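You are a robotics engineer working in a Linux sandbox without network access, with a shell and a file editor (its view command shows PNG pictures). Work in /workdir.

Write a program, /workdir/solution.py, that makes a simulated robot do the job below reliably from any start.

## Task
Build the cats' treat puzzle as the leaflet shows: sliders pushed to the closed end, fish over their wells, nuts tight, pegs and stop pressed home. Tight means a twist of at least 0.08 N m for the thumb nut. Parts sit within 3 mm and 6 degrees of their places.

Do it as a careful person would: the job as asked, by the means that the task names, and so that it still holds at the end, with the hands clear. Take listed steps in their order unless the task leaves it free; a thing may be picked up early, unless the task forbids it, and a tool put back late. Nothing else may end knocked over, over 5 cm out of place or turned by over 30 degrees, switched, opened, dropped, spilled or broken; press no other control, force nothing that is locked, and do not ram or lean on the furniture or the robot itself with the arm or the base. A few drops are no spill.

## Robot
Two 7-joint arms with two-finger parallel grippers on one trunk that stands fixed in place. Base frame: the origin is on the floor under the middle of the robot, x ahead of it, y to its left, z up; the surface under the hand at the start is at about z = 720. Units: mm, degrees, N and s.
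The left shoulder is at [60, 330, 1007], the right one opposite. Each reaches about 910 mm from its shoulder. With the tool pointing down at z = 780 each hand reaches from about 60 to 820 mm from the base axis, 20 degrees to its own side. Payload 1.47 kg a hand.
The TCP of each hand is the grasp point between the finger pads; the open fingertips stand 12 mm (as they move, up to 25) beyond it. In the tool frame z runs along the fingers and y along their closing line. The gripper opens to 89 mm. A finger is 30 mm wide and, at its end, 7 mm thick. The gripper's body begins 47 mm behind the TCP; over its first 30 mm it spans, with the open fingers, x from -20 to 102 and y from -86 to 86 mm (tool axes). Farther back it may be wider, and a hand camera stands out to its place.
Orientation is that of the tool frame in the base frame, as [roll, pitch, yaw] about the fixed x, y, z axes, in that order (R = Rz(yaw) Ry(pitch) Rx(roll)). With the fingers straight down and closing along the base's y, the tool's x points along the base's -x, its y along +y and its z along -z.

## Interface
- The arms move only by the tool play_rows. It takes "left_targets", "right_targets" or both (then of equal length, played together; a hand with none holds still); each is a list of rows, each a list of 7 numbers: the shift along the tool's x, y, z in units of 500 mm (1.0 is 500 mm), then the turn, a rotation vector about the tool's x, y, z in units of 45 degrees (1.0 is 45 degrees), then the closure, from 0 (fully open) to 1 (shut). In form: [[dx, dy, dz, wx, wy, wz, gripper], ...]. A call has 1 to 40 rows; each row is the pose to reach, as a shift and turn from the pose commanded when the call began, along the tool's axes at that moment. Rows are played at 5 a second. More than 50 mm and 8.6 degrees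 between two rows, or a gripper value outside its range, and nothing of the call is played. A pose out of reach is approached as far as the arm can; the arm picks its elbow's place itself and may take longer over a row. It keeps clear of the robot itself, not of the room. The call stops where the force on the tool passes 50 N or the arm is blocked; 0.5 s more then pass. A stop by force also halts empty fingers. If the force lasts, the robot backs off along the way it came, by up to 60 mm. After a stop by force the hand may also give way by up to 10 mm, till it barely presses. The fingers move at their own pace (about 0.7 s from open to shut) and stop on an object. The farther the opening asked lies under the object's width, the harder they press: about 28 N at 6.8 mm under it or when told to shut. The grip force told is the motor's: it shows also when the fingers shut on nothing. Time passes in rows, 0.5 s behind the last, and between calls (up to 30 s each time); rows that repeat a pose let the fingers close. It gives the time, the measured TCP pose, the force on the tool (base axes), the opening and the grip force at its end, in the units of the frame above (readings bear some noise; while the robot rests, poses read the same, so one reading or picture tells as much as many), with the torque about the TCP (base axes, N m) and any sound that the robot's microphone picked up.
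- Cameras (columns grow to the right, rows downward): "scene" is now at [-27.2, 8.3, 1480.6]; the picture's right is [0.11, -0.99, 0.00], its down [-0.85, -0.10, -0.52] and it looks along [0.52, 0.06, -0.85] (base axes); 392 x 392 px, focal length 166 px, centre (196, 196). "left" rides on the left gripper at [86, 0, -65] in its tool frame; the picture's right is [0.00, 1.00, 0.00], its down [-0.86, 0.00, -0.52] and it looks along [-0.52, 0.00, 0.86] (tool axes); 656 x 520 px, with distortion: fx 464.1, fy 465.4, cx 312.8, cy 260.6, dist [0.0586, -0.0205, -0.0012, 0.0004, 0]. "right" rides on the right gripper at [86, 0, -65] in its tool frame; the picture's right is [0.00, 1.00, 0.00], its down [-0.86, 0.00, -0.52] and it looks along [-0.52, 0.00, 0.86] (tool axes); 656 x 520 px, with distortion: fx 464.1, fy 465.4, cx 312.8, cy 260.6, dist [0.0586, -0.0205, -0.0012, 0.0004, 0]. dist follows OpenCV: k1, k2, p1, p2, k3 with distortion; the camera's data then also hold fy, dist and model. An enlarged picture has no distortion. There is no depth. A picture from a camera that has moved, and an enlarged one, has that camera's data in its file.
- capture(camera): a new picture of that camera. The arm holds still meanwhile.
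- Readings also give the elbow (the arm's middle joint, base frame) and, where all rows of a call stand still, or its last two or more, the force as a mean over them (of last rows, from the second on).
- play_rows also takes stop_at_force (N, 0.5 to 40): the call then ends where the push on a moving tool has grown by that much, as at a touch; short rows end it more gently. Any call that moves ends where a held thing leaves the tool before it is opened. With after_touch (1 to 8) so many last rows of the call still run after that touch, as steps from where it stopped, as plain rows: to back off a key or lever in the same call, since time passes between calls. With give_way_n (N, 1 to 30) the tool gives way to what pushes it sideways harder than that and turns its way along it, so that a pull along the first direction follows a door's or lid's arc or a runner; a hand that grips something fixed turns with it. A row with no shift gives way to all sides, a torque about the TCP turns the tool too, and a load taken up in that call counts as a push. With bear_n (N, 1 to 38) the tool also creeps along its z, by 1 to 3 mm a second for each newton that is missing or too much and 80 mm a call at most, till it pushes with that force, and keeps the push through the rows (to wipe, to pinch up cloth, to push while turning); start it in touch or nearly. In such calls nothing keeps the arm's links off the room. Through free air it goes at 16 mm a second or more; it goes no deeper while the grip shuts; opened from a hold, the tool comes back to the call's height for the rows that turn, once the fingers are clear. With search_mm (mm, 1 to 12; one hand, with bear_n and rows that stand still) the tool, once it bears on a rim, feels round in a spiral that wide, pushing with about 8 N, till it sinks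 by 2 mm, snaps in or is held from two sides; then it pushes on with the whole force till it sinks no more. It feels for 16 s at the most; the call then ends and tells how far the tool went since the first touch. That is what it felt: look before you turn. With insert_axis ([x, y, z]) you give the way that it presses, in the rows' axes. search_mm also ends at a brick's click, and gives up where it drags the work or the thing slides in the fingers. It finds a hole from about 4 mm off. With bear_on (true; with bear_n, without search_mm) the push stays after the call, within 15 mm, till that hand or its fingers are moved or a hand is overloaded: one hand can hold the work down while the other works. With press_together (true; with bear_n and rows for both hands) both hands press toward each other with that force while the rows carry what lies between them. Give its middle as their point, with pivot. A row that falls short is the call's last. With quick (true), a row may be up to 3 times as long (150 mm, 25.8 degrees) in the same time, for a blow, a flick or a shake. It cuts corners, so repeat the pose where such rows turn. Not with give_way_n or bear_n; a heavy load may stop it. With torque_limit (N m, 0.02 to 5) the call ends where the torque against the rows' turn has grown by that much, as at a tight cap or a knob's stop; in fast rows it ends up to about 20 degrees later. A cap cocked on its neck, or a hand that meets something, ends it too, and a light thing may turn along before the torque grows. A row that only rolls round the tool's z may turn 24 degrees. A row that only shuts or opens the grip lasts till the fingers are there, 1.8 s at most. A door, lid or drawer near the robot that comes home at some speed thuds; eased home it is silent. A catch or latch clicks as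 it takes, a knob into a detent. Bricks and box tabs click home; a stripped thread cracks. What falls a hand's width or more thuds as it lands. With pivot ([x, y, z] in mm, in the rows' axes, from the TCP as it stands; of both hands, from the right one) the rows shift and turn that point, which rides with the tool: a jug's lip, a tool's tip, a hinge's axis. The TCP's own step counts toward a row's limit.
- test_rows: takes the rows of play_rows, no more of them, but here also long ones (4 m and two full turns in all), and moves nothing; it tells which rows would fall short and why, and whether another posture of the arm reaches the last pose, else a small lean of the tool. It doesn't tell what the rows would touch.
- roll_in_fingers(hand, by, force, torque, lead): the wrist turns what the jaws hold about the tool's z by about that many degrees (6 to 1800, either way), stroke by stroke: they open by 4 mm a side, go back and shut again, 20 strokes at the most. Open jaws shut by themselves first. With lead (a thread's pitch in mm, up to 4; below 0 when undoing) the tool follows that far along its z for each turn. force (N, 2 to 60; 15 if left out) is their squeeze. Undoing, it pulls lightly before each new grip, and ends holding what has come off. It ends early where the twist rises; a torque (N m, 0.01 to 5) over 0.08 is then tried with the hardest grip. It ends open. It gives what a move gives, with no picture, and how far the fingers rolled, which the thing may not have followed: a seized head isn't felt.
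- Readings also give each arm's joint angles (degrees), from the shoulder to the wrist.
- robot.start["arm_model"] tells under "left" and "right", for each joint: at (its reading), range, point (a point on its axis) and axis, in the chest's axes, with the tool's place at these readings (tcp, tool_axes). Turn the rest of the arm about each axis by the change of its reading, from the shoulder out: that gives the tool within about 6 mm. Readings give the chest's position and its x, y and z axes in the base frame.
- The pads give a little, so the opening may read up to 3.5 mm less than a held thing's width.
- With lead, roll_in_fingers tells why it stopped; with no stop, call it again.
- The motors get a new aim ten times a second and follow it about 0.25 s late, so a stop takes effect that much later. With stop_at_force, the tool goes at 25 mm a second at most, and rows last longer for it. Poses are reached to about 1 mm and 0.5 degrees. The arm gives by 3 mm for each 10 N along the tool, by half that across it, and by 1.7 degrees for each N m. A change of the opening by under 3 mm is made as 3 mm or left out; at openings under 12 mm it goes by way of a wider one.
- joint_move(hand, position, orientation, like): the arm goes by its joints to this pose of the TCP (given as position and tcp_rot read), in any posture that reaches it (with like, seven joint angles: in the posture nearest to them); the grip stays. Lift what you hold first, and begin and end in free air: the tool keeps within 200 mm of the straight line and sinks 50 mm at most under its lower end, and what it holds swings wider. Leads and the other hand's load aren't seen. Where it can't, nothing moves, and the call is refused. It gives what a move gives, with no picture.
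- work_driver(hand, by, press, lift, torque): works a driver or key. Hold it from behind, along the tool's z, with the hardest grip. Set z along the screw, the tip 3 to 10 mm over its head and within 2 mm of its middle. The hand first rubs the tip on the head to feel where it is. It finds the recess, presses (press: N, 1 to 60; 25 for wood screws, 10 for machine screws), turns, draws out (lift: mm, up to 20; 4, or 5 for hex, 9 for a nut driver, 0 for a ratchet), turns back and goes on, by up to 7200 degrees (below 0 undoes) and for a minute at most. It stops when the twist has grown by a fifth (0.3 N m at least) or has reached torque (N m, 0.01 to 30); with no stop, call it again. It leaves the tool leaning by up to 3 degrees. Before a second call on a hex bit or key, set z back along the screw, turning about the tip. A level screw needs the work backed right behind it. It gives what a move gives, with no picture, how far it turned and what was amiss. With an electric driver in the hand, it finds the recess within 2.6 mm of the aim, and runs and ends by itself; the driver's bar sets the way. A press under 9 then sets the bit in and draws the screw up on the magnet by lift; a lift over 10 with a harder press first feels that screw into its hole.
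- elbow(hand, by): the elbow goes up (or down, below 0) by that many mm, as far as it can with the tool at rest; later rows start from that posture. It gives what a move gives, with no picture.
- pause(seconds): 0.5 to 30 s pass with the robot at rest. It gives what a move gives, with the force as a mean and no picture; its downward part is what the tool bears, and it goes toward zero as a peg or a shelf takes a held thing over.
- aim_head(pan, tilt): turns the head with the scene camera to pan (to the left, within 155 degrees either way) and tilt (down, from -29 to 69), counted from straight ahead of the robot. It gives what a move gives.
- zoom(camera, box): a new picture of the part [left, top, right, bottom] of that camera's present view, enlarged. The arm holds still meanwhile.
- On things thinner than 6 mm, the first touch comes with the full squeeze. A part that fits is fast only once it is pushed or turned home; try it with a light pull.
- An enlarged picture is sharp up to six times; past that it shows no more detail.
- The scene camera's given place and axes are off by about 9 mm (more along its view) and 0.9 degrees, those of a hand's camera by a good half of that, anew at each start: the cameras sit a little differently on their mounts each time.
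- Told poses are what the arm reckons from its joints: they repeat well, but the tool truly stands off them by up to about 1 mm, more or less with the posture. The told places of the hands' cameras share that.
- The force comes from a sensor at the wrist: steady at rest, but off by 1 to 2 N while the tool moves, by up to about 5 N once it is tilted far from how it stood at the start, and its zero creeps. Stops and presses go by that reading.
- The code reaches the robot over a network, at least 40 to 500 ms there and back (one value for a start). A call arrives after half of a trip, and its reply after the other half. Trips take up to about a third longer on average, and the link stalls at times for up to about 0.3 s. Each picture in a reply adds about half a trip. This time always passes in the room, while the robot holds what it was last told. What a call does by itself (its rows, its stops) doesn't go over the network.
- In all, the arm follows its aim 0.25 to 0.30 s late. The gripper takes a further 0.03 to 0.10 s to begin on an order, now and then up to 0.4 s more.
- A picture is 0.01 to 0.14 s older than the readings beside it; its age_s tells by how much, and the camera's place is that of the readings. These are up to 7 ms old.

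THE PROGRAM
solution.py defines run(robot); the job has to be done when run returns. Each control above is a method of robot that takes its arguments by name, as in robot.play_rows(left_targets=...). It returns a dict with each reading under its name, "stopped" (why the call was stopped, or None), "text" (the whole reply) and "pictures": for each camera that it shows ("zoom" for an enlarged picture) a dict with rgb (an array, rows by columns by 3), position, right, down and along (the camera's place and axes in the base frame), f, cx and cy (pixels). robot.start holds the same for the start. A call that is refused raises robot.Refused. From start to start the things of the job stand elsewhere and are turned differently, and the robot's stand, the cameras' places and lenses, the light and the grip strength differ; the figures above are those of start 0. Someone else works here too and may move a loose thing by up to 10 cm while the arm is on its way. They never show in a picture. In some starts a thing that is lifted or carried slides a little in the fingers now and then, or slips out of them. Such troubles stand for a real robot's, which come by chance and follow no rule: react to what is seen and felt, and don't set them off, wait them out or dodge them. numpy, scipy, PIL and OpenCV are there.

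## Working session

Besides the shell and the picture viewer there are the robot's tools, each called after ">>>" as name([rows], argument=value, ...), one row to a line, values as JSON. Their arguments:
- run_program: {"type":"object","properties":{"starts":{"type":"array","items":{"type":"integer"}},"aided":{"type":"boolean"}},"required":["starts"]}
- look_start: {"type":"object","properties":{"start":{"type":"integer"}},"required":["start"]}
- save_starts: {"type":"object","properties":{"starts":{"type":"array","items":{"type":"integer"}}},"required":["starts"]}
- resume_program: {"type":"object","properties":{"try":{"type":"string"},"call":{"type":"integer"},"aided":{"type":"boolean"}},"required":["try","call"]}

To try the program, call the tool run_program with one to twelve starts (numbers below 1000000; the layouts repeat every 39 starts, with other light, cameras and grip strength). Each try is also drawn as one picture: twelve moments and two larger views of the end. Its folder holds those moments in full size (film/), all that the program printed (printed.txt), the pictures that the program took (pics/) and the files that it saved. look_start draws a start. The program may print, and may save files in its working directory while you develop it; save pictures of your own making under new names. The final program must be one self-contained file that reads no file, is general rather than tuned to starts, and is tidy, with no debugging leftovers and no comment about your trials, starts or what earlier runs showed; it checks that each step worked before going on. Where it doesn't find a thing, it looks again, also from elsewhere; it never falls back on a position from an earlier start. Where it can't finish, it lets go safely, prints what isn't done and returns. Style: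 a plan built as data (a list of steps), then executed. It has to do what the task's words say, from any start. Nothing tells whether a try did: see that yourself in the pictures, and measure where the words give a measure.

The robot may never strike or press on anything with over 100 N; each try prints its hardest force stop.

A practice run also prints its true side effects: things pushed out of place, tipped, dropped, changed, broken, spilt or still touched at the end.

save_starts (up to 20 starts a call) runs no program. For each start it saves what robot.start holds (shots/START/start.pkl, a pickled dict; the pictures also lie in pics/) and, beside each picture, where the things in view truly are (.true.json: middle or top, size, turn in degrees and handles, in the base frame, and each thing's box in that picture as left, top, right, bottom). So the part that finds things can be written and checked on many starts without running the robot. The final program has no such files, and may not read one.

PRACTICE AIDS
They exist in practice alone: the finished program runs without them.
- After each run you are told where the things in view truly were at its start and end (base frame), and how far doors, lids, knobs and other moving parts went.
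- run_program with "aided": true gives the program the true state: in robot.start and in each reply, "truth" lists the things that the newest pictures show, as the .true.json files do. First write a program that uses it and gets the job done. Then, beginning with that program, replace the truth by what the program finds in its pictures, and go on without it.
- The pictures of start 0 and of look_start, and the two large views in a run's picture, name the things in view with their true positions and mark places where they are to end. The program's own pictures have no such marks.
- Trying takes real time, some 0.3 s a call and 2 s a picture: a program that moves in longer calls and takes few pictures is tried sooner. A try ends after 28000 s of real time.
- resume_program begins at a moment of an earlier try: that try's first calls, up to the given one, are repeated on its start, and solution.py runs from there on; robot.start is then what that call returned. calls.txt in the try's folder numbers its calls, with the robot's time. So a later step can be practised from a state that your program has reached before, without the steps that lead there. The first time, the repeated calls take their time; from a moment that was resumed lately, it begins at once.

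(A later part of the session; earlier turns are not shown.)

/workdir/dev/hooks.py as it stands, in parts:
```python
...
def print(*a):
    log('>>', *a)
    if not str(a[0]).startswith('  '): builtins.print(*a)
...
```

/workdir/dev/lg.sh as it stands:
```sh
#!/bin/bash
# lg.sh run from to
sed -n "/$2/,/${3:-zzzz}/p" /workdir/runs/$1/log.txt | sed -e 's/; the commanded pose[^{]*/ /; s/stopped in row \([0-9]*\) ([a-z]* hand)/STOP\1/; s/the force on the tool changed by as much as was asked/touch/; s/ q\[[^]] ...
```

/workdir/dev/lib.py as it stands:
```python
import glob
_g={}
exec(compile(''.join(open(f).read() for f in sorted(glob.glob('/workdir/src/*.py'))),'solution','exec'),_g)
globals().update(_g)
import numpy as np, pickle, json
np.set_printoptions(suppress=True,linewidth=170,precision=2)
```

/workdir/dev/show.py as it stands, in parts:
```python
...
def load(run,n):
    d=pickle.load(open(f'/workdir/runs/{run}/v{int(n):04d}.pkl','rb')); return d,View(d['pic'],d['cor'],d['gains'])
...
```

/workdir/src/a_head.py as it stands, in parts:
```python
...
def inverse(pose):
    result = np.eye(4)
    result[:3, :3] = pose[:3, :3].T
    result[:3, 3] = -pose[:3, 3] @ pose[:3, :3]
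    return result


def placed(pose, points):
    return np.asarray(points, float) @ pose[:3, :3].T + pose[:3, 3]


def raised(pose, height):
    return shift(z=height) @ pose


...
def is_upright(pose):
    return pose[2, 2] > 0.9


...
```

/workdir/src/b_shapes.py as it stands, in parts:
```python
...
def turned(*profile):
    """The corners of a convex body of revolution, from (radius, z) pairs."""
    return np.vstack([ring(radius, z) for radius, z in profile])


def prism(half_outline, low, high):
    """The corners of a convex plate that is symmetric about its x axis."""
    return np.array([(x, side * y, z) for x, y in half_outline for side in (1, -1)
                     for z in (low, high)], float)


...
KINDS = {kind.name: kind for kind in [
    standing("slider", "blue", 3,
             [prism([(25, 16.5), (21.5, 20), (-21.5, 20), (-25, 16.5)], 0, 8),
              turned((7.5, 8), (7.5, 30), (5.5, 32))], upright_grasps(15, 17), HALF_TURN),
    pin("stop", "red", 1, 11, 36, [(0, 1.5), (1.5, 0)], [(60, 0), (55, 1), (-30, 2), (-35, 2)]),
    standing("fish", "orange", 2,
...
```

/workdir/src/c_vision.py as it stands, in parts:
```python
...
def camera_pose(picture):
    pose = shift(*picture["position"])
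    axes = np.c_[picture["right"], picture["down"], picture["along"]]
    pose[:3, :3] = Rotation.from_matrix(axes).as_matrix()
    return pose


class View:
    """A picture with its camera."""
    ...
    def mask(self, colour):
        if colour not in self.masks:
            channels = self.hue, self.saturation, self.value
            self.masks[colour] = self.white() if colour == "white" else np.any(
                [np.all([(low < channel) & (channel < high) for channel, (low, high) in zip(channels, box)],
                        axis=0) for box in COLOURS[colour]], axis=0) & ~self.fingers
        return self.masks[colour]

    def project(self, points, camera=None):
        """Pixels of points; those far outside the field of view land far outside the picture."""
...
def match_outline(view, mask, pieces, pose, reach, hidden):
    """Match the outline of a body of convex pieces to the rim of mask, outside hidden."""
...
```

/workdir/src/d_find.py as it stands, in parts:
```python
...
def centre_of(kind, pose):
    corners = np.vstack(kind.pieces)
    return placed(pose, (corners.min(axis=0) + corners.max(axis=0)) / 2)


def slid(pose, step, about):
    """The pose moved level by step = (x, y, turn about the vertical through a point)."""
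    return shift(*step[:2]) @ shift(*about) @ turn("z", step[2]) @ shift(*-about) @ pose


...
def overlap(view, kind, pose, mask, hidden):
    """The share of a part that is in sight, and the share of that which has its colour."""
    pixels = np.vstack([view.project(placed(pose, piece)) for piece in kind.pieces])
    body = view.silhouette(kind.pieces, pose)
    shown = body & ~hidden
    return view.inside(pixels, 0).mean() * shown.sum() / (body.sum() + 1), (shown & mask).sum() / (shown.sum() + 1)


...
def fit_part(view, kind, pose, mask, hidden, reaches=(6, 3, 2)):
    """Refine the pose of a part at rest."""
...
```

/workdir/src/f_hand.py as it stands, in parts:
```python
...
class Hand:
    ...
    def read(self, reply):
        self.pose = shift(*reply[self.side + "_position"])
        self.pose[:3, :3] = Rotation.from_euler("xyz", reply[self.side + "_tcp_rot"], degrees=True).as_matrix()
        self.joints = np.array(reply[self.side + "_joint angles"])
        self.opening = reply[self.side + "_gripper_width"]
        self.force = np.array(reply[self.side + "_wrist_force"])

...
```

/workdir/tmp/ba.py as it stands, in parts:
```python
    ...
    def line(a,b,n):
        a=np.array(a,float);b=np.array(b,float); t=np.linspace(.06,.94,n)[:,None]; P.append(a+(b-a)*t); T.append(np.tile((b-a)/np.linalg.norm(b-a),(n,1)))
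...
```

```bash
cd /workdir; W=190 dev/lg.sh 009_start1 '== peg 1 into' | head -120
```

```text
== peg 1 into its hole t=70 real=200
choose peg [ 610.3 -106.1  728. ] q0.57 right board cost 4.8 lean 60 goal [590.9 230.1 740. ]
#38 t88 play r n21  p[608.3,-119.6,795.3] f[0.0,-0.2,-0.1] w29.9  
#39 capture right
#40 t90 play r n1  p[606.3,-117.1,781.4] f[0.0,-0.2,0.0] w29.9  
#41 t92 play r n7 {'F': 10} p[607.4,-117.3,751.5] f[0.2,-0.2,0.0] w29.9  
#42 t94 play r n1  p[607.3,-117.2,751.5] f[0.1,-0.3,0.0] w15.2  
#43 t95 play r n3  p[606.7,-117.3,809.9] f[0.0,-0.2,-0.1] w15.2  
#45 t104 play r n38  p[577.7,210.9,814.0] f[0.2,-0.5,-0.2] w15.2  
#46 t105 play r n1  p[577.0,211.0,795.2] f[0.2,-0.5,0.0] w15.2  
#47 capture right
held 3 q0.39 [-0.  -2.2 -4.2 -2.3  0.  -0. ]
held 6 q0.31 [-3.   0.1 -3.4  0.4  3.3 -0.2]
edges wood q0.88 [-0.6 -0.6  0. ] yaw 0.02
#48 t107 play r n1  p[577.2,211.1,795.1] f[0.2,-0.4,0.2] w15.2  
#49 t110 play r n10 {'F': 4.0} p[578.0,211.7,780.8] f[0.8,0.3,0.5] w15.2 STOP10: touch {'stopped in row 10 (right hand)': "the force on the tool changed by as much as was asked; the commande
#50 t112 play r n6 {'F': 20} p[577.3,211.8,777.1] f[-0.5,-1.1,8.0] w15.2  
#51 t114 play r n1  p[577.2,211.7,776.7] f[0.5,-0.5,0.0] w26.0  
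#52 t115 play r n3  p[576.7,210.9,813.9] f[0.5,-0.5,-0.2] w26.0  
#53 capture right
edges wood q0.86 [-0.3 -0.2  0. ] yaw 0.05
>>    check 0.04 [ 1.4  0.2  0.   0.   0.  -0. ]
== peg 2 into its hole t=115 real=343
choose peg [ 809.2 -293.8  728. ] q0.63 right board cost 1.8 lean 60 goal [540.3 233.5 740. ]
#54 t120 play r n1  p[577.0,210.6,833.4] f[0.5,-0.6,0.0] w29.9  
#56 t129 play r n40  p[811.2,-283.7,797.2] f[0.1,-0.3,-0.3] w29.9  
#57 t131 play r n2  p[803.7,-307.0,796.5] f[0.2,0.1,0.0] w29.9  
#58 capture right
#59 t133 play r n1  p[803.8,-305.1,780.8] f[0.0,-0.1,-0.4] w29.9  
#60 t135 play r n6 {'F': 10} p[804.2,-305.2,751.0] f[-0.1,-0.3,-0.2] w29.9  
#61 t136 play r n1  p[804.2,-305.4,751.5] f[0.1,-0.3,-0.1] w15.2  
#62 t137 play r n2  p[803.9,-305.7,781.5] f[0.2,-0.3,-0.4] w15.2  
#64 t147 play r n39  p[530.3,215.9,848.0] f[0.5,-0.6,0.1] w15.2  
#65 t149 play r n3  p[526.1,214.2,794.8] f[0.0,-0.2,-0.6] w15.2  
#66 capture right
held 3 q0.40 [-0.  -2.6 -3.5 -2.6 -0.   0. ]
held 6 q0.46 [  6.8   0.6  -2.    1.4 -10.2  -0.7]
edges wood q0.90 [0.3 0.4 0. ] yaw 0.00
#67 t151 play r n2  p[527.2,215.2,794.8] f[0.2,-0.4,-0.1] w15.2  
#68 t153 play r n8 {'F': 4.0} p[527.9,215.6,789.2] f[0.6,0.2,0.5] w15.2 STOP7: touch {'stopped in row 7 (right hand)': "the force on the tool changed by as much as was asked; the commanded p
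#69 t155 play r n8 {'F': 20} p[528.9,219.4,785.2] f[2.7,3.2,10.4] w15.2  
#70 t158 play r n1  p[528.8,219.2,785.1] f[0.2,-0.4,0.0] w25.5  
#71 t159 play r n3  p[527.0,216.2,817.9] f[0.1,-0.4,-0.1] w25.5  
>> peg 2 into its hole: the right hand did not arrive: None
#72 t160 play r n2  p[526.8,216.3,857.8] f[0.3,-0.3,0.0] w25.5  
choose peg [ 619.4 -168.1  728. ] q0.65 right board cost 14.1 lean 55 goal [540.6 234.  740. ]
#74 t170 play r n24  p[608.5,-159.3,810.5] f[0.4,-0.4,0.1] w29.9  
#75 t171 join r n0  p[607.6,-159.8,811.2] f[0.2,-0.5,0.0] w29.7  
#76 t173 play r n1  p[607.0,-159.0,795.8] f[0.1,-0.5,-0.1] w29.9  
#77 capture right
#78 t176 play r n1  p[609.0,-158.2,781.2] f[0.4,-0.3,0.3] w29.7  
#79 t178 play r n7 {'F': 10} p[608.0,-157.8,751.0] f[0.3,-0.3,0.0] w29.7  
#80 t179 play r n1  p[607.9,-157.8,750.8] f[0.4,-0.3,0.0] w15.2  
#81 t181 play r n3  p[607.6,-157.8,810.1] f[0.2,-0.2,-0.4] w15.2  
#83 t185 play r n20  p[545.4,141.3,836.2] f[0.5,-0.5,-0.2] w5.5 STOP16: the held thing left the tool {'stopped in row 16 (right hand)': 'the held thing left the tool; the commanded pose is n
>> peg 2 into its hole: the right hand did not arrive: STOP16: the held thing left the tool 
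#84 t186 play r n3  p[545.1,141.3,876.2] f[0.3,-0.4,-0.3] w5.5  
choose peg [ 667.7 -121.2  728. ] q0.65 left table cost 12.9 lean 115 goal [730.   95.5 728. ]
#86 t196 play r n31  p[277.2,-559.1,1009.7] f[-0.4,-0.1,-0.1] w5.5  
#87 t198 join r n0  p[280.4,-559.7,1009.6] f[-0.3,0.0,-0.1] w5.5  
#89 t207 play l n35  p[667.9,-121.5,794.8] f[0.1,-0.2,-0.4] w29.9  
#90 capture left
#91 t208 play l n1  p[667.0,-119.1,780.3] f[0.2,-0.5,-0.6] w29.9  
#92 t211 play l n6 {'F': 10} p[666.3,-119.7,751.4] f[-0.2,-0.3,-0.1] w29.9  
#93 t212 play l n1  p[666.3,-119.6,751.4] f[-0.2,-0.3,-0.2] w15.6  
#94 t213 play l n2  p[666.6,-120.0,799.1] f[0.0,-0.3,-0.5] w15.6  
#96 t217 play l n12  p[730.0,71.5,781.6] f[0.4,-0.2,-0.5] w15.6  
#97 t219 play l n1  p[730.7,72.2,760.3] f[0.1,-0.2,-0.3] w15.6  
#98 capture left
held 3 q0.63 [ 0.   0.2 -0.2  0.3  0.   0. ]
held 6 q0.74 [ 0.3  0.3  0.3  0.4 -4.9  0.2]
#99 t221 play l n1  p[728.6,70.7,759.7] f[0.0,-0.2,-0.5] w15.6  
#100 t223 play l n7 {'F': 4.0} p[729.2,70.6,753.0] f[0.3,0.0,-0.5] w15.6 STOP6: touch {'stopped in row 6 (left hand)': "the force on the tool changed by as much as was asked; the commanded p
#101 t224 play l n1  p[729.4,70.7,753.2] f[0.4,0.1,-0.4] w26.4  
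#102 t226 play l n3  p[729.6,71.2,799.1] f[-0.2,-0.2,-0.5] w26.4  
choose peg [730.  72. 728.] q1.00 right board cost 5.7 lean 35 goal [540.6 234.  740. ]
#104 t234 play l n23  p[280.8,560.0,1009.0] f[0.0,-0.2,0.0] w26.4  
#106 t241 play r n25  p[730.1,54.2,794.6] f[0.2,-0.3,-0.3] w29.7  
#107 capture right
#108 t243 play r n1  p[729.4,55.5,779.1] f[0.4,-0.3,0.0] w29.7  
#109 t245 play r n7 {'F': 10} p[729.8,54.4,747.4] f[0.2,-0.5,0.2] w29.7  
#110 t246 play r n1  p[730.0,54.5,748.6] f[0.5,-0.3,0.8] w15.2  
#111 t248 play r n4  p[728.9,54.4,827.0] f[0.3,-0.4,-0.3] w15.2  
#113 t254 play r n20  p[521.7,240.8,917.5] f[0.3,-0.5,-0.2] w15.2  
#114 t256 play r n5  p[521.1,241.3,797.3] f[0.2,-0.2,0.1] w15.2  
#115 capture right
held 3 q0.61 [ 0.   0.8 -0.3  0.9 -0.  -0. ]
held 6 q0.65 [ 1.   0.5 -0.4 -0.1 -5.8  0.4]
edges wood q0.89 [-1.2  1.9  0. ] yaw -0.05
#116 t257 play r n1  p[520.5,243.1,798.5] f[0.4,-0.5,-0.2] w15.2  
#117 t260 play r n11 {'F': 4.0} p[520.0,243.6,791.2] f[0.2,0.1,0.5] w15.2 STOP7: touch {'stopped in row 7 (right hand)': "the force on the tool changed by as much as was asked; the commanded
#118 t277 play r n5 {'bear_n': 10,'insert_axis': [0.57,0.01,0.82],'search_mm': 5} p[524.6,240.3,784.6] f[3.2,4.1,5.2] w15.2  {'the right tool went since the first touch': [4.0,-3.5,-6.5]}
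#119 t279 play r n8 {'F': 20} p[525.7,240.5,782.4] f[5.2,-3.0,17.6] w15.2  
#120 t281 play r n1  p[525.8,240.5,781.7] f[0.2,-0.5,0.1] w26.0  
#121 t282 play r n3  p[519.9,240.8,809.7] f[0.2,-0.5,0.0] w26.0  
>> peg 2 into its hole: the right hand did not arrive: None
#122 t284 play r n3  p[519.2,240.6,849.0] f[0.1,-0.3,-0.3] w26.0  
== peg 1 pressed home t=284 real=886
#124 t293 play r n40  p[339.0,-551.3,1026.9] f[-0.1,-0.1,-0.2] w26.0  
#125 t295 play r n4  p[280.3,-560.5,1009.9] f[0.1,-0.2,-0.2] w26.0  
#126 t296 join r n0  p[279.6,-560.1,1009.8] f[0.0,-0.2,0.1] w26.0  
#128 t301 play l n16  p[589.1,231.7,836.0] f[0.2,-0.1,-0.4] w0.0  
#129 capture left
edges wood q0.95 [ 1.6 -0.4  0. ] yaw 0.17
#130 t302 play l n1  p[590.7,230.7,823.9] f[0.2,0.2,-0.5] w0.0  
#131 t305 play l n8 {'F': 4} p[590.7,230.4,813.0] f[-0.2,0.2,0.0] w0.0 STOP8: touch {'stopped in row 8 (left hand)': "the force on the tool changed by as much as was asked; the commanded pos
>>    first touch 1.3999999999999773
#132 t308 play l n12 {'F': 38} p[592.9,229.0,810.9] f[-7.9,-0.3,26.0] w0.0  {'heard': 'snap'}
>>    pressed -0.7000000000000455
#133 t309 play l n1  p[591.6,229.6,810.8] f[-2.3,-1.3,11.4] w0.0  
#134 t310 play l n2 {'F': 4} p[591.4,229.9,810.8] f[-2.8,-2.5,14.6] w0.0  
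>>    last touch -0.8000000000000682
#135 t311 play l n2  p[589.6,233.4,831.1] f[0.0,0.2,-0.4] w0.0  
== peg 2 pressed home t=311 real=962
#137 t314 play l n2  p[540.5,234.1,841.4] f[0.1,0.2,-0.2] w0.0  
#138 t315 play l n1  p[541.7,235.4,836.5] f[0.0,0.1,-0.3] w0.0  
#139 capture left
edges wood q0.89 [ 0.1 -0.   0. ] yaw -0.00
#140 t316 play l n1  p[541.5,235.4,823.7] f[0.4,-0.1,0.0] w0.0  
#141 t319 play l n8 {'F': 4} p[540.8,235.7,808.4] f[0.0,0.0,-0.4] w0.0  
```

```bash
cd /workdir; export OPENBLAS_NUM_THREADS=1; python dev/show.py tmp/a.png 2 1.3 009_start1:39 47 66 115
```

```text
(no output)
```

View /workdir/tmp/a.png

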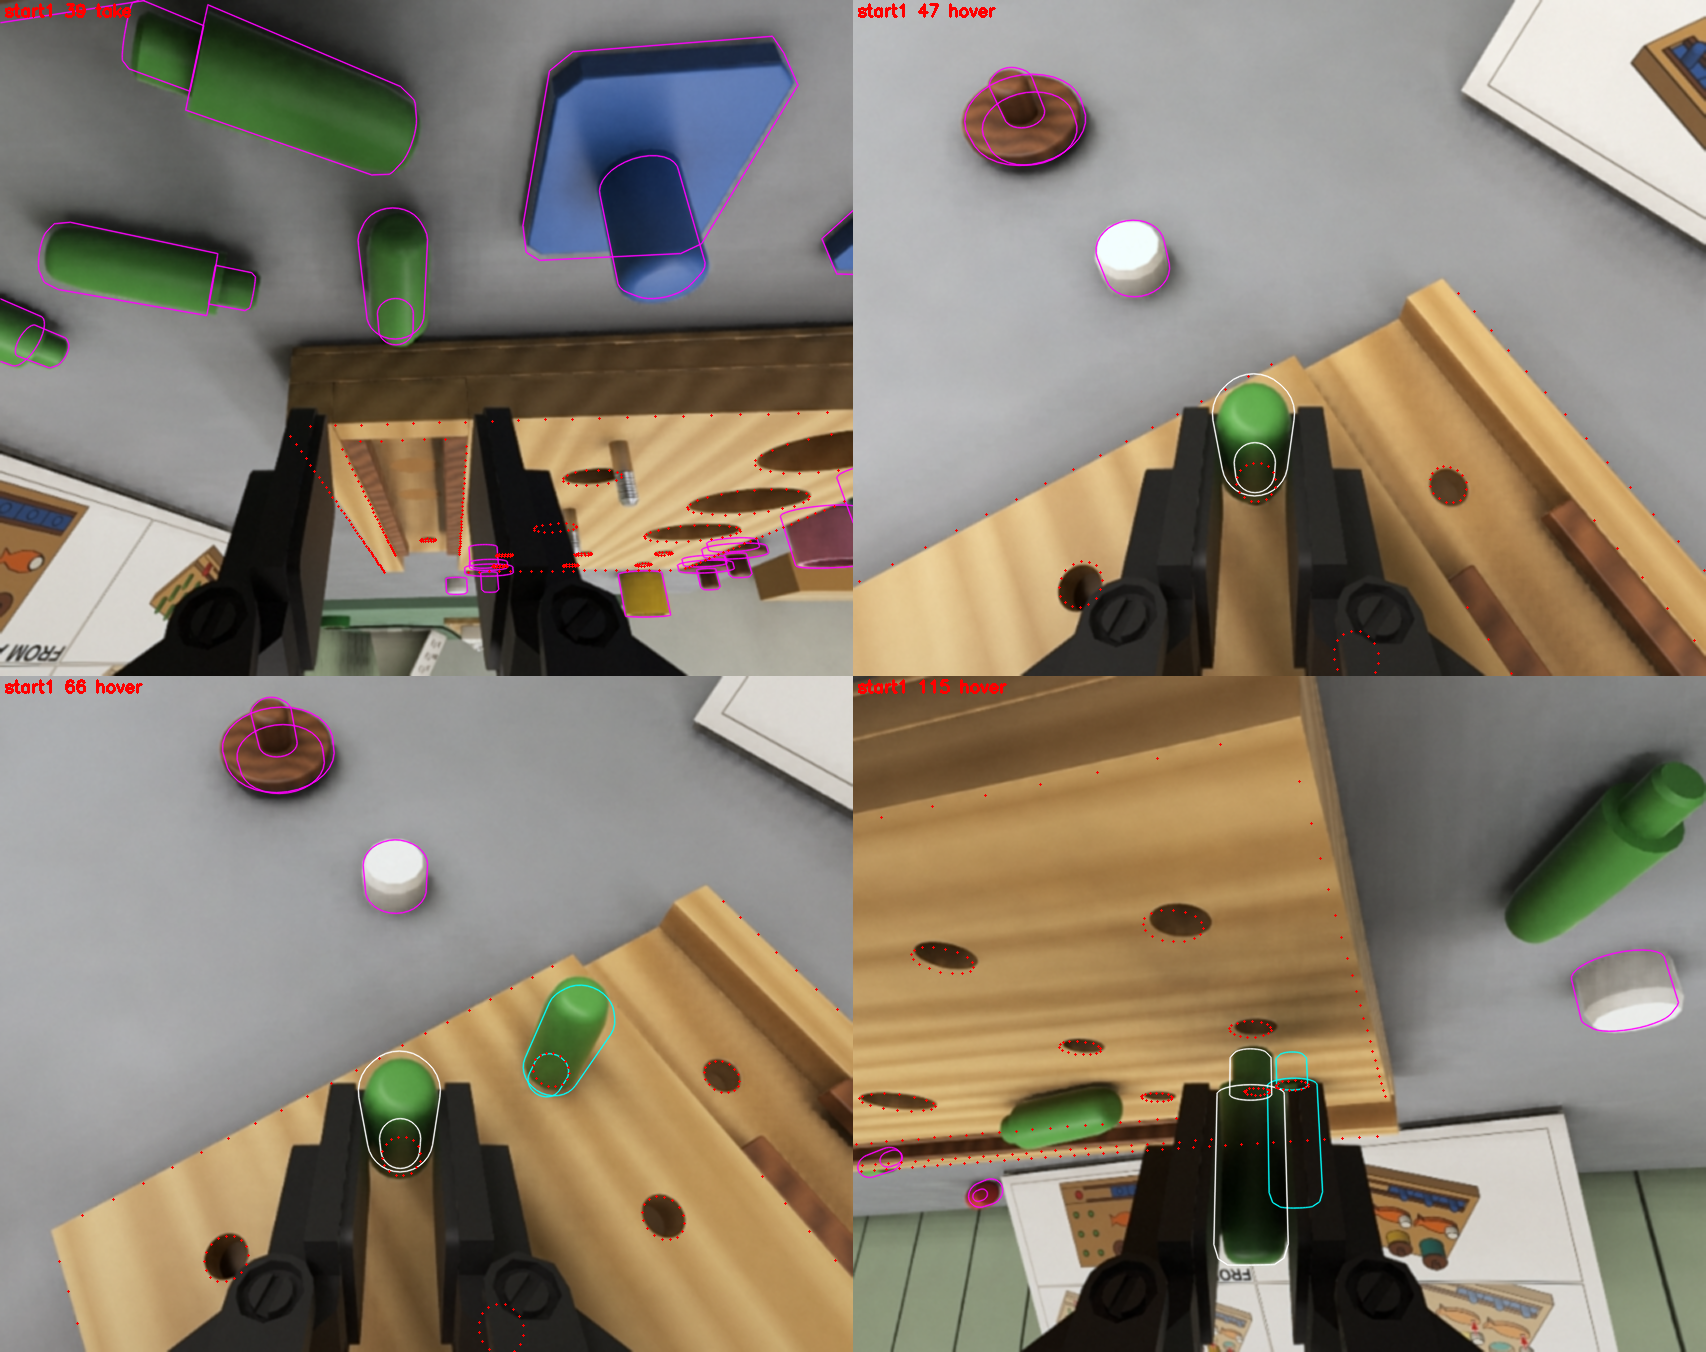

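```bash
cd /workdir; cat > tmp/shape2.py <<'E'
import sys; sys.path.insert(0,'/workdir/dev')
from show import *
import glob,os
from scipy.optimize import least_squares
def crown(r,top,c): return [(r-c*(1-np.cos(a)),top-c*(1-np.sin(a))) for a in np.linspace(0,np.pi/2,5)]
M={
 'peg':(dict(r=8,L=47,c=4,rs=5,ls=10,ch=1,r0=8),lambda p:[turned((p['r0'],p['ls']),*crown(p['r'],p['L'],p['c'])),turned((p['rs']-p['ch'],0),(p['rs'],p['ch']),(p['rs'],p['ls']))]),
 'stop':(dict(r=11,L=36,c=2,rs=5,ls=10,ch=1,r0=11),lambda p:[turned((p['r0'],p['ls']),*crown(p['r'],p['L'],p['c'])),turned((p['rs']-p['ch'],0),(p['rs'],p['ch']),(p['rs'],p['ls']))]),
 'slider':(dict(a=24.5,b=19.3,t=8,ch=3,r=7.8,h=33,c=2.5),lambda p:[prism([(p['a'],p['b']-p['ch']),(p['a']-p['ch'],p['b']),(-p['a']+p['ch'],p['b']),(-p['a'],p['b']-p['ch'])],0,p['t']),turned((p['r'],p['t']),*crown(p['r'],p['h'],p['c']))]),
 'nut':(dict(r=12.3,h=16,c=1.5),lambda p:[turned((p['r'],0),(p['r'],p['h']-p['c']),(p['r']-p['c'],p['h']))]),
 'lid':(dict(rp=19,hp=5,R=24,H=10,r=8.3,h=27,c=2),lambda p:[turned((p['rp'],0),(p['rp'],p['hp'])),turned((p['R'],p['hp']),(p['R'],p['H'])),turned((p['r'],p['H']),*crown(p['r'],p['h'],p['c']))]),
 'teal cup':(dict(r0=23,r=23,h=54),lambda p:[turned((p['r0'],0),(p['r'],p['h']))]),
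 'yellow cup':(dict(r0=23,r=23,h=42),lambda p:[turned((p['r0'],0),(p['r'],p['h']))]),
 'pink cup':(dict(r0=23,r=23,h=32),lambda p:[turned((p['r0'],0),(p['r'],p['h']))]),
}
def sd(v,pieces,pose,px):
    out=[]
    for piece in pieces:
        q=v.project(placed(pose,piece)); h=q[cv2.convexHull(q.astype('f4'),returnPoints=False)[:,0]]
        s=np.roll(h,-1,0)-h; n=s[:,::-1]*[1,-1]/(np.linalg.norm(s,axis=1,keepdims=True)+1e-9)
        out.append((px@n.T-(h*n).sum(1)).max(1))
    return np.min(out,0)
name=sys.argv[1]; kind=KINDS[name]; p0,build=M[name]; keys=list(p0)
obs=[]
for f in sorted(glob.glob('runs/009*/v*.pkl')):
    d=pickle.load(open(f,'rb'))
    if not d['loose']: continue
    v=None
    for k,p,q in d['loose']:
        if k!=name or is_upright(p)!=is_upright(kind.rest) or abs(p[2,3]-720-kind.rest[2,3])>1: continue
        cam=camera_pose(d['pic']); c=placed(inverse(cam),centre_of(kind,p)); dist=np.linalg.norm(c)
        if c[2]<50 or abs(c[0]/c[2])>.62 or abs(c[1]/c[2])>.5 or dist>float(sys.argv[2]): continue
        v=v or View(d['pic'],d['cor'],d['gains'])
        s=fit_part(v,kind,p,v.mask(kind.colour),v.fingers,(12,6,3))
        sh,co=overlap(v,kind,s.pose,v.mask(kind.colour),v.fingers)
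        if sh>.95 and co>.8 and s.quality>.3: obs.append([v,s.pose,dist,f,s.quality])
obs=sorted(obs,key=lambda o:o[2])[:24]
print(len(obs),'views',[int(o[2]) for o in obs],np.round([o[4] for o in obs],2))
x=np.r_[[p0[k] for k in keys],np.zeros(3*len(obs))]; n=len(keys); x0=x.copy()
def pose(i,x):
    o=obs[i]; p=slid(o[1],x[n+3*i:n+3*i+3],centre_of(kind,o[1]))
    return raised(p,x[0]-x0[0]) if name in('peg','stop') else p
for reach in (5,3,2,2):
    pcs=build(dict(zip(keys,x)))
    ms=[match_outline(o[0],o[0].mask(kind.colour),pcs,pose(i,x),reach,o[0].fingers) for i,o in enumerate(obs)]
    def res(x):
        pcs=build(dict(zip(keys,x)))
        return np.concatenate([sd(o[0],pcs,pose(i,x),m.pixels) for i,(o,m) in enumerate(zip(obs,ms))]+[(x-x0)*.3])
    N=[len(m.pixels) for m in ms]; S=np.zeros((sum(N)+len(x),len(x))); S[:,:n]=1; a=0
    for i,k in enumerate(N): S[a:a+k,n+3*i:n+3*i+3]=1; a+=k
    S[a:]=np.eye(len(x))
    r=least_squares(res,x,loss='cauchy',f_scale=.7,jac_sparsity=S,diff_step=None,max_nfev=25); x=r.x
    print({k:round(float(a),2) for k,a in zip(keys,x)},'med %.2f'%np.median(abs(r.fun)),'share %.2f'%((abs(r.fun[:sum(N)])<1.5).sum()/sum(m.tried for m in ms)))
tiles=[]
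for i,(o,m) in list(enumerate(zip(obs,ms)))[:8]:
    v=o[0]; q=np.vstack([v.project(placed(pose(i,x),p)) for p in pcs]); c=(q.min(0)+q.max(0))/2; z=360/(np.ptp(q,axis=0).max()+20)
    A=np.array([[z,0,180-z*c[0]],[0,z,180-z*c[1]]]); im=cv2.warpAffine((255*(v.rgb.clip(0,255)/255)**.7).astype('u1'),A,(360,360),flags=cv2.INTER_CUBIC)
    for p in pcs: cv2.polylines(im,[cv2.convexHull(np.round((v.project(placed(pose(i,x),p))*z+A[:,2])*16).astype('i4'))],True,(255,0,255),1,cv2.LINE_AA,4)
    for p in m.pixels: cv2.circle(im,tuple(np.round(p*z+A[:,2]).astype(int)),1,(255,255,0),-1)
    tiles.append(im)
tiles+=[tiles[0]*0]*(-len(tiles)%4)
cv2.imwrite(f'tmp/s_{name.split()[0]}.png',np.vstack([np.hstack(tiles[i:i+4]) for i in range(0,len(tiles),4)])[...,::-1])
E
export OPENBLAS_NUM_THREADS=1; (for k in peg stop slider nut; do echo $k; python tmp/shape2.py "$k" 330; done) > tmp/o1 2>&1 & (for k in lid "teal cup" "yellow cup" "pink cup"; do echo $k; python tmp/shape2.py "$k" 380; done) > tmp/o2 2>&1; wait; cat tmp/o1 tmp/o2
```

```text
peg
19 views [102, 142, 144, 145, 151, 163, 166, 168, 170, 175, 178, 190, 192, 200, 220, 221, 228, 266, 311] [0.57 0.72 0.67 0.73 0.55 0.74 0.5  0.57 0.62 0.72 0.66 0.4  0.8  0.5  0.59 0.6  0.65 0.74 0.58]
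{'r': 7.46, 'L': 47.33, 'c': 4.43, 'rs': 4.97, 'ls': 9.14, 'ch': 1.03, 'r0': 8.02} med 0.40 share 0.90
{'r': 7.46, 'L': 47.46, 'c': 4.77, 'rs': 4.93, 'ls': 9.16, 'ch': 1.01, 'r0': 8.01} med 0.40 share 0.92
{'r': 7.44, 'L': 47.54, 'c': 4.96, 'rs': 4.95, 'ls': 9.17, 'ch': 1.02, 'r0': 8.02} med 0.38 share 0.94
{'r': 7.42, 'L': 47.56, 'c': 5.06, 'rs': 4.95, 'ls': 9.16, 'ch': 1.04, 'r0': 8.03} med 0.39 share 0.94
stop
5 views [146, 148, 168, 280, 288] [0.73 0.74 0.77 0.72 0.75]
{'r': 11.06, 'L': 36.25, 'c': 2.1, 'rs': 4.8, 'ls': 8.46, 'ch': 1.28, 'r0': 10.99} med 0.18 share 0.98
{'r': 11.07, 'L': 36.33, 'c': 2.37, 'rs': 4.84, 'ls': 8.35, 'ch': 1.35, 'r0': 10.97} med 0.17 share 0.99
{'r': 11.07, 'L': 36.39, 'c': 2.55, 'rs': 4.86, 'ls': 8.35, 'ch': 1.36, 'r0': 10.99} med 0.17 share 0.99
{'r': 11.08, 'L': 36.43, 'c': 2.72, 'rs': 4.87, 'ls': 8.3, 'ch': 1.36, 'r0': 10.98} med 0.16 share 0.99
slider
6 views [120, 143, 159, 160, 160, 204] [0.41 0.44 0.43 0.45 0.59 0.54]
{'a': 24.82, 'b': 19.83, 't': 6.12, 'ch': 3.69, 'r': 7.97, 'h': 32.33, 'c': 2.79} med 0.24 share 0.93
{'a': 24.94, 'b': 19.95, 't': 5.78, 'ch': 3.81, 'r': 7.98, 'h': 32.21, 'c': 2.85} med 0.16 share 0.95
{'a': 24.97, 'b': 19.98, 't': 5.67, 'ch': 3.84, 'r': 7.99, 'h': 32.17, 'c': 2.89} med 0.15 share 0.98
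{'a': 24.99, 'b': 19.99, 't': 5.63, 'ch': 3.85, 'r': 8.0, 'h': 32.16, 'c': 2.92} med 0.15 share 0.97
nut
5 views [156, 158, 219, 231, 237] [0.73 0.79 0.8  0.79 0.78]
{'r': 12.38, 'h': 15.82, 'c': 1.88} med 0.35 share 0.87
{'r': 12.38, 'h': 15.8, 'c': 1.9} med 0.37 share 0.87
{'r': 12.38, 'h': 15.8, 'c': 1.89} med 0.37 share 0.87
{'r': 12.38, 'h': 15.8, 'c': 1.89} med 0.37 share 0.87
lid
4 views [161, 277, 285, 292] [0.89 0.84 0.84 0.84]
{'rp': 18.5, 'hp': 5.3, 'R': 24.03, 'H': 9.77, 'r': 7.74, 'h': 26.31, 'c': 2.31} med 0.10 share 0.98
{'rp': 18.5, 'hp': 5.3, 'R': 24.03, 'H': 9.76, 'r': 7.69, 'h': 26.37, 'c': 2.32} med 0.09 share 0.99
{'rp': 18.5, 'hp': 5.29, 'R': 24.02, 'H': 9.76, 'r': 7.62, 'h': 26.42, 'c': 2.31} med 0.09 share 1.00
{'rp': 18.5, 'hp': 5.29, 'R': 24.02, 'H': 9.77, 'r': 7.62, 'h': 26.44, 'c': 2.31} med 0.09 share 1.00
teal cup
1 views [163] [0.89]
{'r0': 23.12, 'r': 23.14, 'h': 53.55} med 0.14 share 0.99
{'r0': 23.2, 'r': 23.17, 'h': 53.41} med 0.12 share 0.99
{'r0': 23.22, 'r': 23.18, 'h': 53.37} med 0.12 share 1.00
{'r0': 23.24, 'r': 23.18, 'h': 53.36} med 0.13 share 1.00
yellow cup
3 views [137, 138, 197] [0.64 0.69 0.57]
{'r0': 23.27, 'r': 23.32, 'h': 41.99} med 0.17 share 0.93
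{'r0': 23.29, 'r': 23.33, 'h': 41.95} med 0.17 share 0.94
{'r0': 23.31, 'r': 23.35, 'h': 41.86} med 0.17 share 0.95
{'r0': 23.32, 'r': 23.35, 'h': 41.83} med 0.18 share 0.95
pink cup
1 views [293] [0.8]
{'r0': 23.22, 'r': 23.21, 'h': 31.27} med 0.16 share 0.86
{'r0': 23.25, 'r': 23.21, 'h': 31.28} med 0.12 share 0.95
{'r0': 23.26, 'r': 23.21, 'h': 31.27} med 0.11 share 0.98
{'r0': 23.26, 'r': 23.21, 'h': 31.27} med 0.12 share 0.98
```

```bash
cd /workdir; python -c "
import cv2,numpy as np
a=[cv2.imread(f'tmp/s_{k}.png') for k in ('peg','stop','slider')]
cv2.imwrite('tmp/a.png',np.vstack([a[0],a[1][:360],a[2][:360]]))"
```

```text
(no output)
```

View /workdir/tmp/a.png

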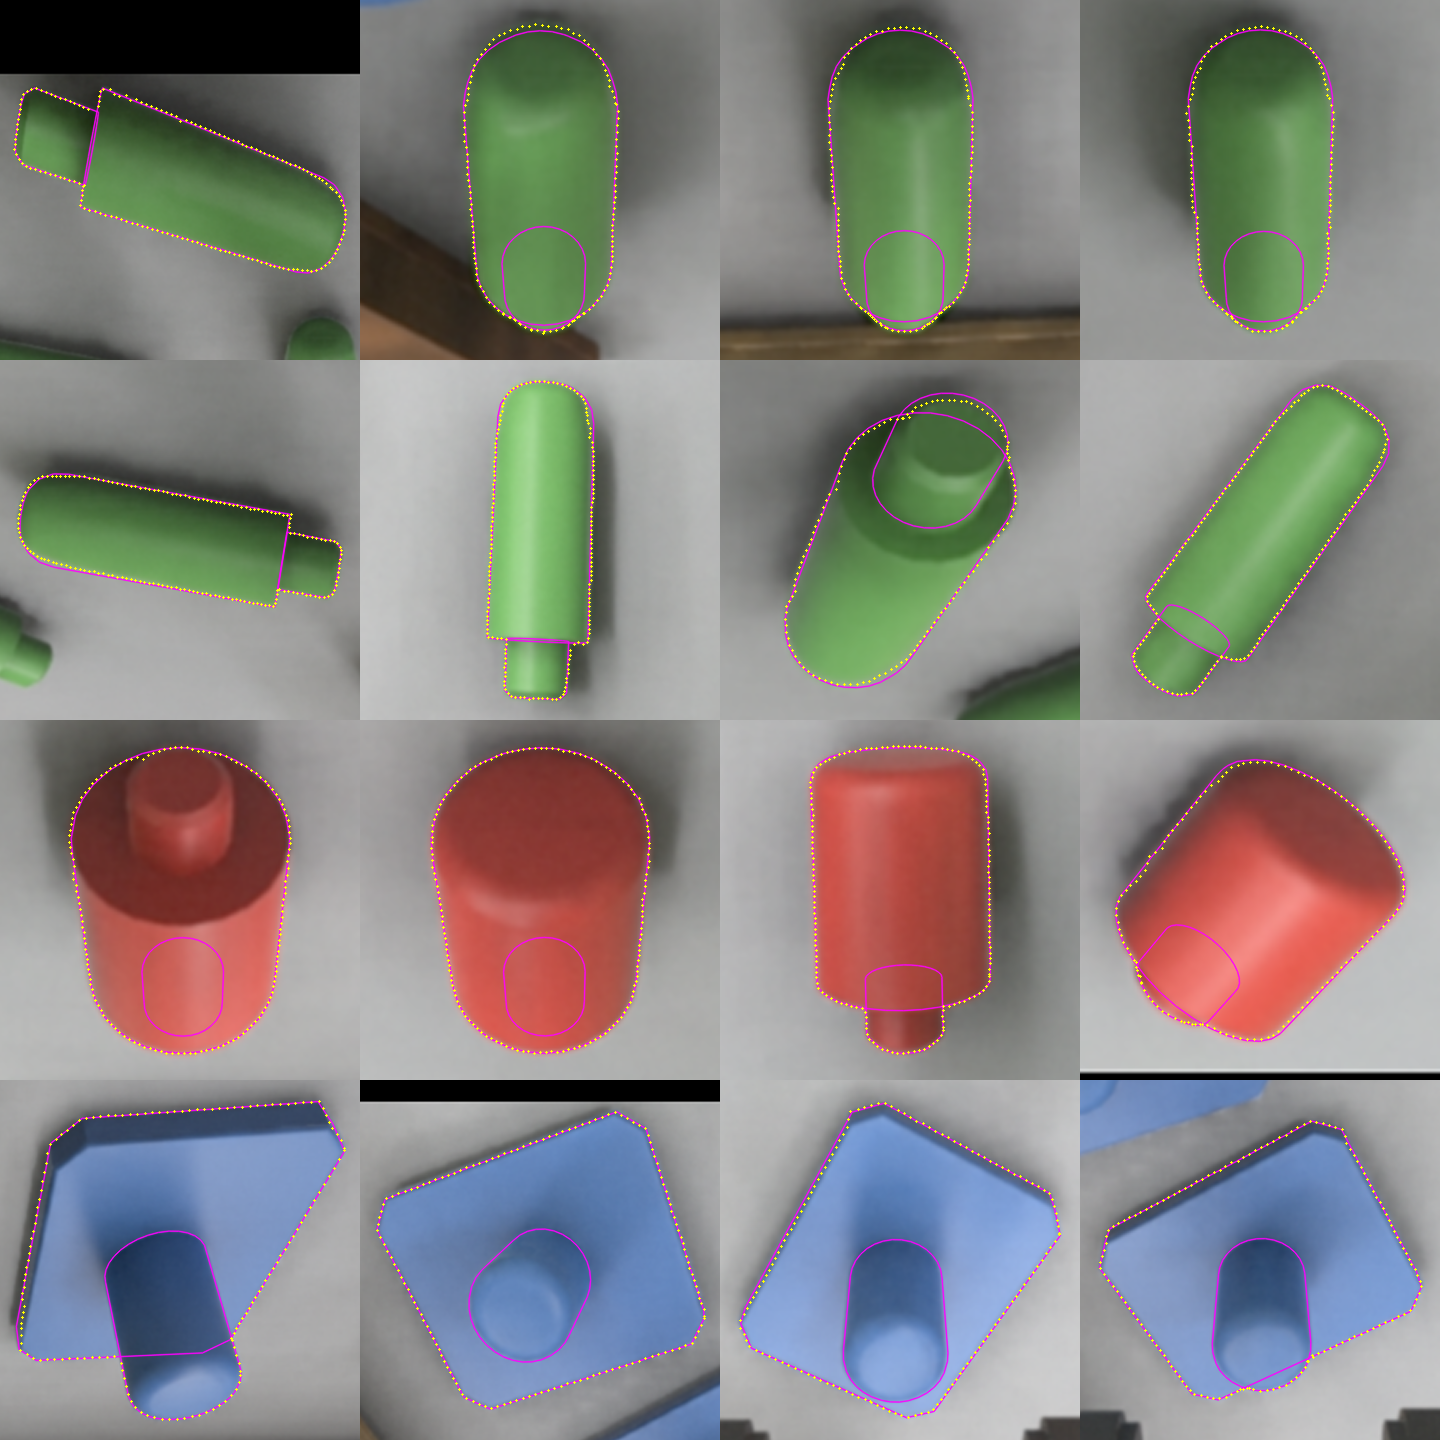

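```bash
cd /workdir; python - <<'E'
s=open('tmp/shape2.py').read()
s=s.replace(""" 'stop':""",""" 'peg':(dict(r=8,L=47,k=11,r1=7.2,r2=6.5,r3=5,r4=3,rs=5,ls=9,ch=1),lambda p:[turned((p['r'],p['ls']),(p['r'],p['L']-p['k']),(p['r1'],p['L']-5),(p['r2'],p['L']-2.5),(p['r3'],p['L']-.8),(p['r4'],p['L'])),turned((p['rs']-p['ch'],0),(p['rs'],p['ch']),(p['rs'],p['ls']))]),
 'fish':(dict(x0=-14,x1=-9,y1=9,x2=2,y2=15,x3=20,y3=18,x4=40,y4=15,x5=56,y5=6.2,x6=67.5,y6=13,t=10),lambda p:[prism([(p['x0'],0),(p['x1'],p['y1']),(p['x2'],p['y2']),(p['x3'],p['y3']),(p['x4'],p['y4']),(p['x5'],p['y5'])],0,p['t']),prism([(p['x5'],p['y5']),(p['x6'],p['y6'])],0,p['t'])]),
 'stop':""",1)
open('tmp/shape2.py','w').write(s)
E
export OPENBLAS_NUM_THREADS=1; python tmp/shape2.py peg 330 > tmp/o1 & python tmp/shape2.py fish 330 > tmp/o2; wait; cat tmp/o1 tmp/o2
python - <<'E'
import sys; sys.path.insert(0,'/workdir/dev')
from show import *
a=[cv2.imread(f'tmp/s_{k}.png') for k in ('lid','nut','fish')]
d,v=load('009_start10',45)
k,p,q=min([l for l in d['loose'] if l[0]=='fish'],key=lambda l:np.linalg.norm(l[1][:2,3]-[533,-210]))
p=fit_part(v,KINDS['fish'],p,v.mask('orange'),v.fingers).pose
xs,ys=np.meshgrid(np.arange(-20,76,1/15),np.arange(-24,24,1/15))
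px=v.project(placed(p,np.stack([xs,ys,0*xs+10],-1))).astype('f4')
im=cv2.remap(v.rgb.clip(0,255).astype('u1'),px[...,0],px[...,1],cv2.INTER_CUBIC)[...,::-1].copy()
for x in range(-20,76,5): cv2.line(im,((x+20)*15,0),((x+20)*15,720),(255,255,255) if x==0 else (90,60,0),1)
for y in range(-20,24,5): cv2.line(im,(0,(y+24)*15),(1440,(y+24)*15),(255,255,255) if y==0 else (90,60,0),1)
cv2.imwrite('tmp/a.png',np.vstack([a[0][:360],a[1][:360],a[2][:360],im[:,:1440]]))
E
```

```text
19 views [102, 142, 144, 145, 151, 163, 166, 168, 170, 175, 178, 190, 192, 200, 220, 221, 228, 266, 311] [0.57 0.72 0.67 0.73 0.55 0.74 0.5  0.57 0.62 0.72 0.66 0.4  0.8  0.5  0.59 0.6  0.65 0.74 0.58]
{'r': 7.78, 'L': 47.59, 'k': 11.16, 'r1': 7.03, 'r2': 6.74, 'r3': 4.99, 'r4': 2.9, 'rs': 4.94, 'ls': 9.11, 'ch': 1.22} med 0.39 share 0.91
{'r': 7.78, 'L': 47.54, 'k': 11.29, 'r1': 7.01, 'r2': 6.72, 'r3': 5.06, 'r4': 2.84, 'rs': 4.92, 'ls': 9.11, 'ch': 1.18} med 0.38 share 0.92
{'r': 7.77, 'L': 47.52, 'k': 11.44, 'r1': 6.99, 'r2': 6.71, 'r3': 5.06, 'r4': 2.8, 'rs': 4.92, 'ls': 9.1, 'ch': 1.15} med 0.38 share 0.95
{'r': 7.77, 'L': 47.53, 'k': 11.57, 'r1': 6.97, 'r2': 6.68, 'r3': 5.04, 'r4': 2.78, 'rs': 4.92, 'ls': 9.09, 'ch': 1.13} med 0.38 share 0.95
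3 views [186, 188, 188] [0.52 0.53 0.53]
{'x0': -13.98, 'x1': -9.13, 'y1': 8.85, 'x2': 2.4, 'y2': 14.1, 'x3': 19.87, 'y3': 18.04, 'x4': 39.88, 'y4': 14.96, 'x5': 56.01, 'y5': 5.9, 'x6': 67.65, 'y6': 13.13, 't': 9.39} med 0.28 share 0.72
{'x0': -14.01, 'x1': -9.19, 'y1': 8.89, 'x2': 2.76, 'y2': 13.14, 'x3': 19.62, 'y3': 18.05, 'x4': 39.92, 'y4': 14.98, 'x5': 56.08, 'y5': 5.87, 'x6': 67.75, 'y6': 13.3, 't': 9.34} med 0.28 share 0.74
{'x0': -14.06, 'x1': -9.15, 'y1': 8.93, 'x2': 2.9, 'y2': 12.77, 'x3': 19.43, 'y3': 18.02, 'x4': 39.9, 'y4': 15.01, 'x5': 56.11, 'y5': 5.85, 'x6': 67.77, 'y6': 13.4, 't': 9.3} med 0.26 share 0.73
{'x0': -14.08, 'x1': -9.09, 'y1': 9.05, 'x2': 2.89, 'y2': 12.77, 'x3': 19.38, 'y3': 18.03, 'x4': 39.85, 'y4': 14.99, 'x5': 56.18, 'y5': 5.78, 'x6': 67.8, 'y6': 13.74, 't': 9.33} med 0.29 share 0.74
```

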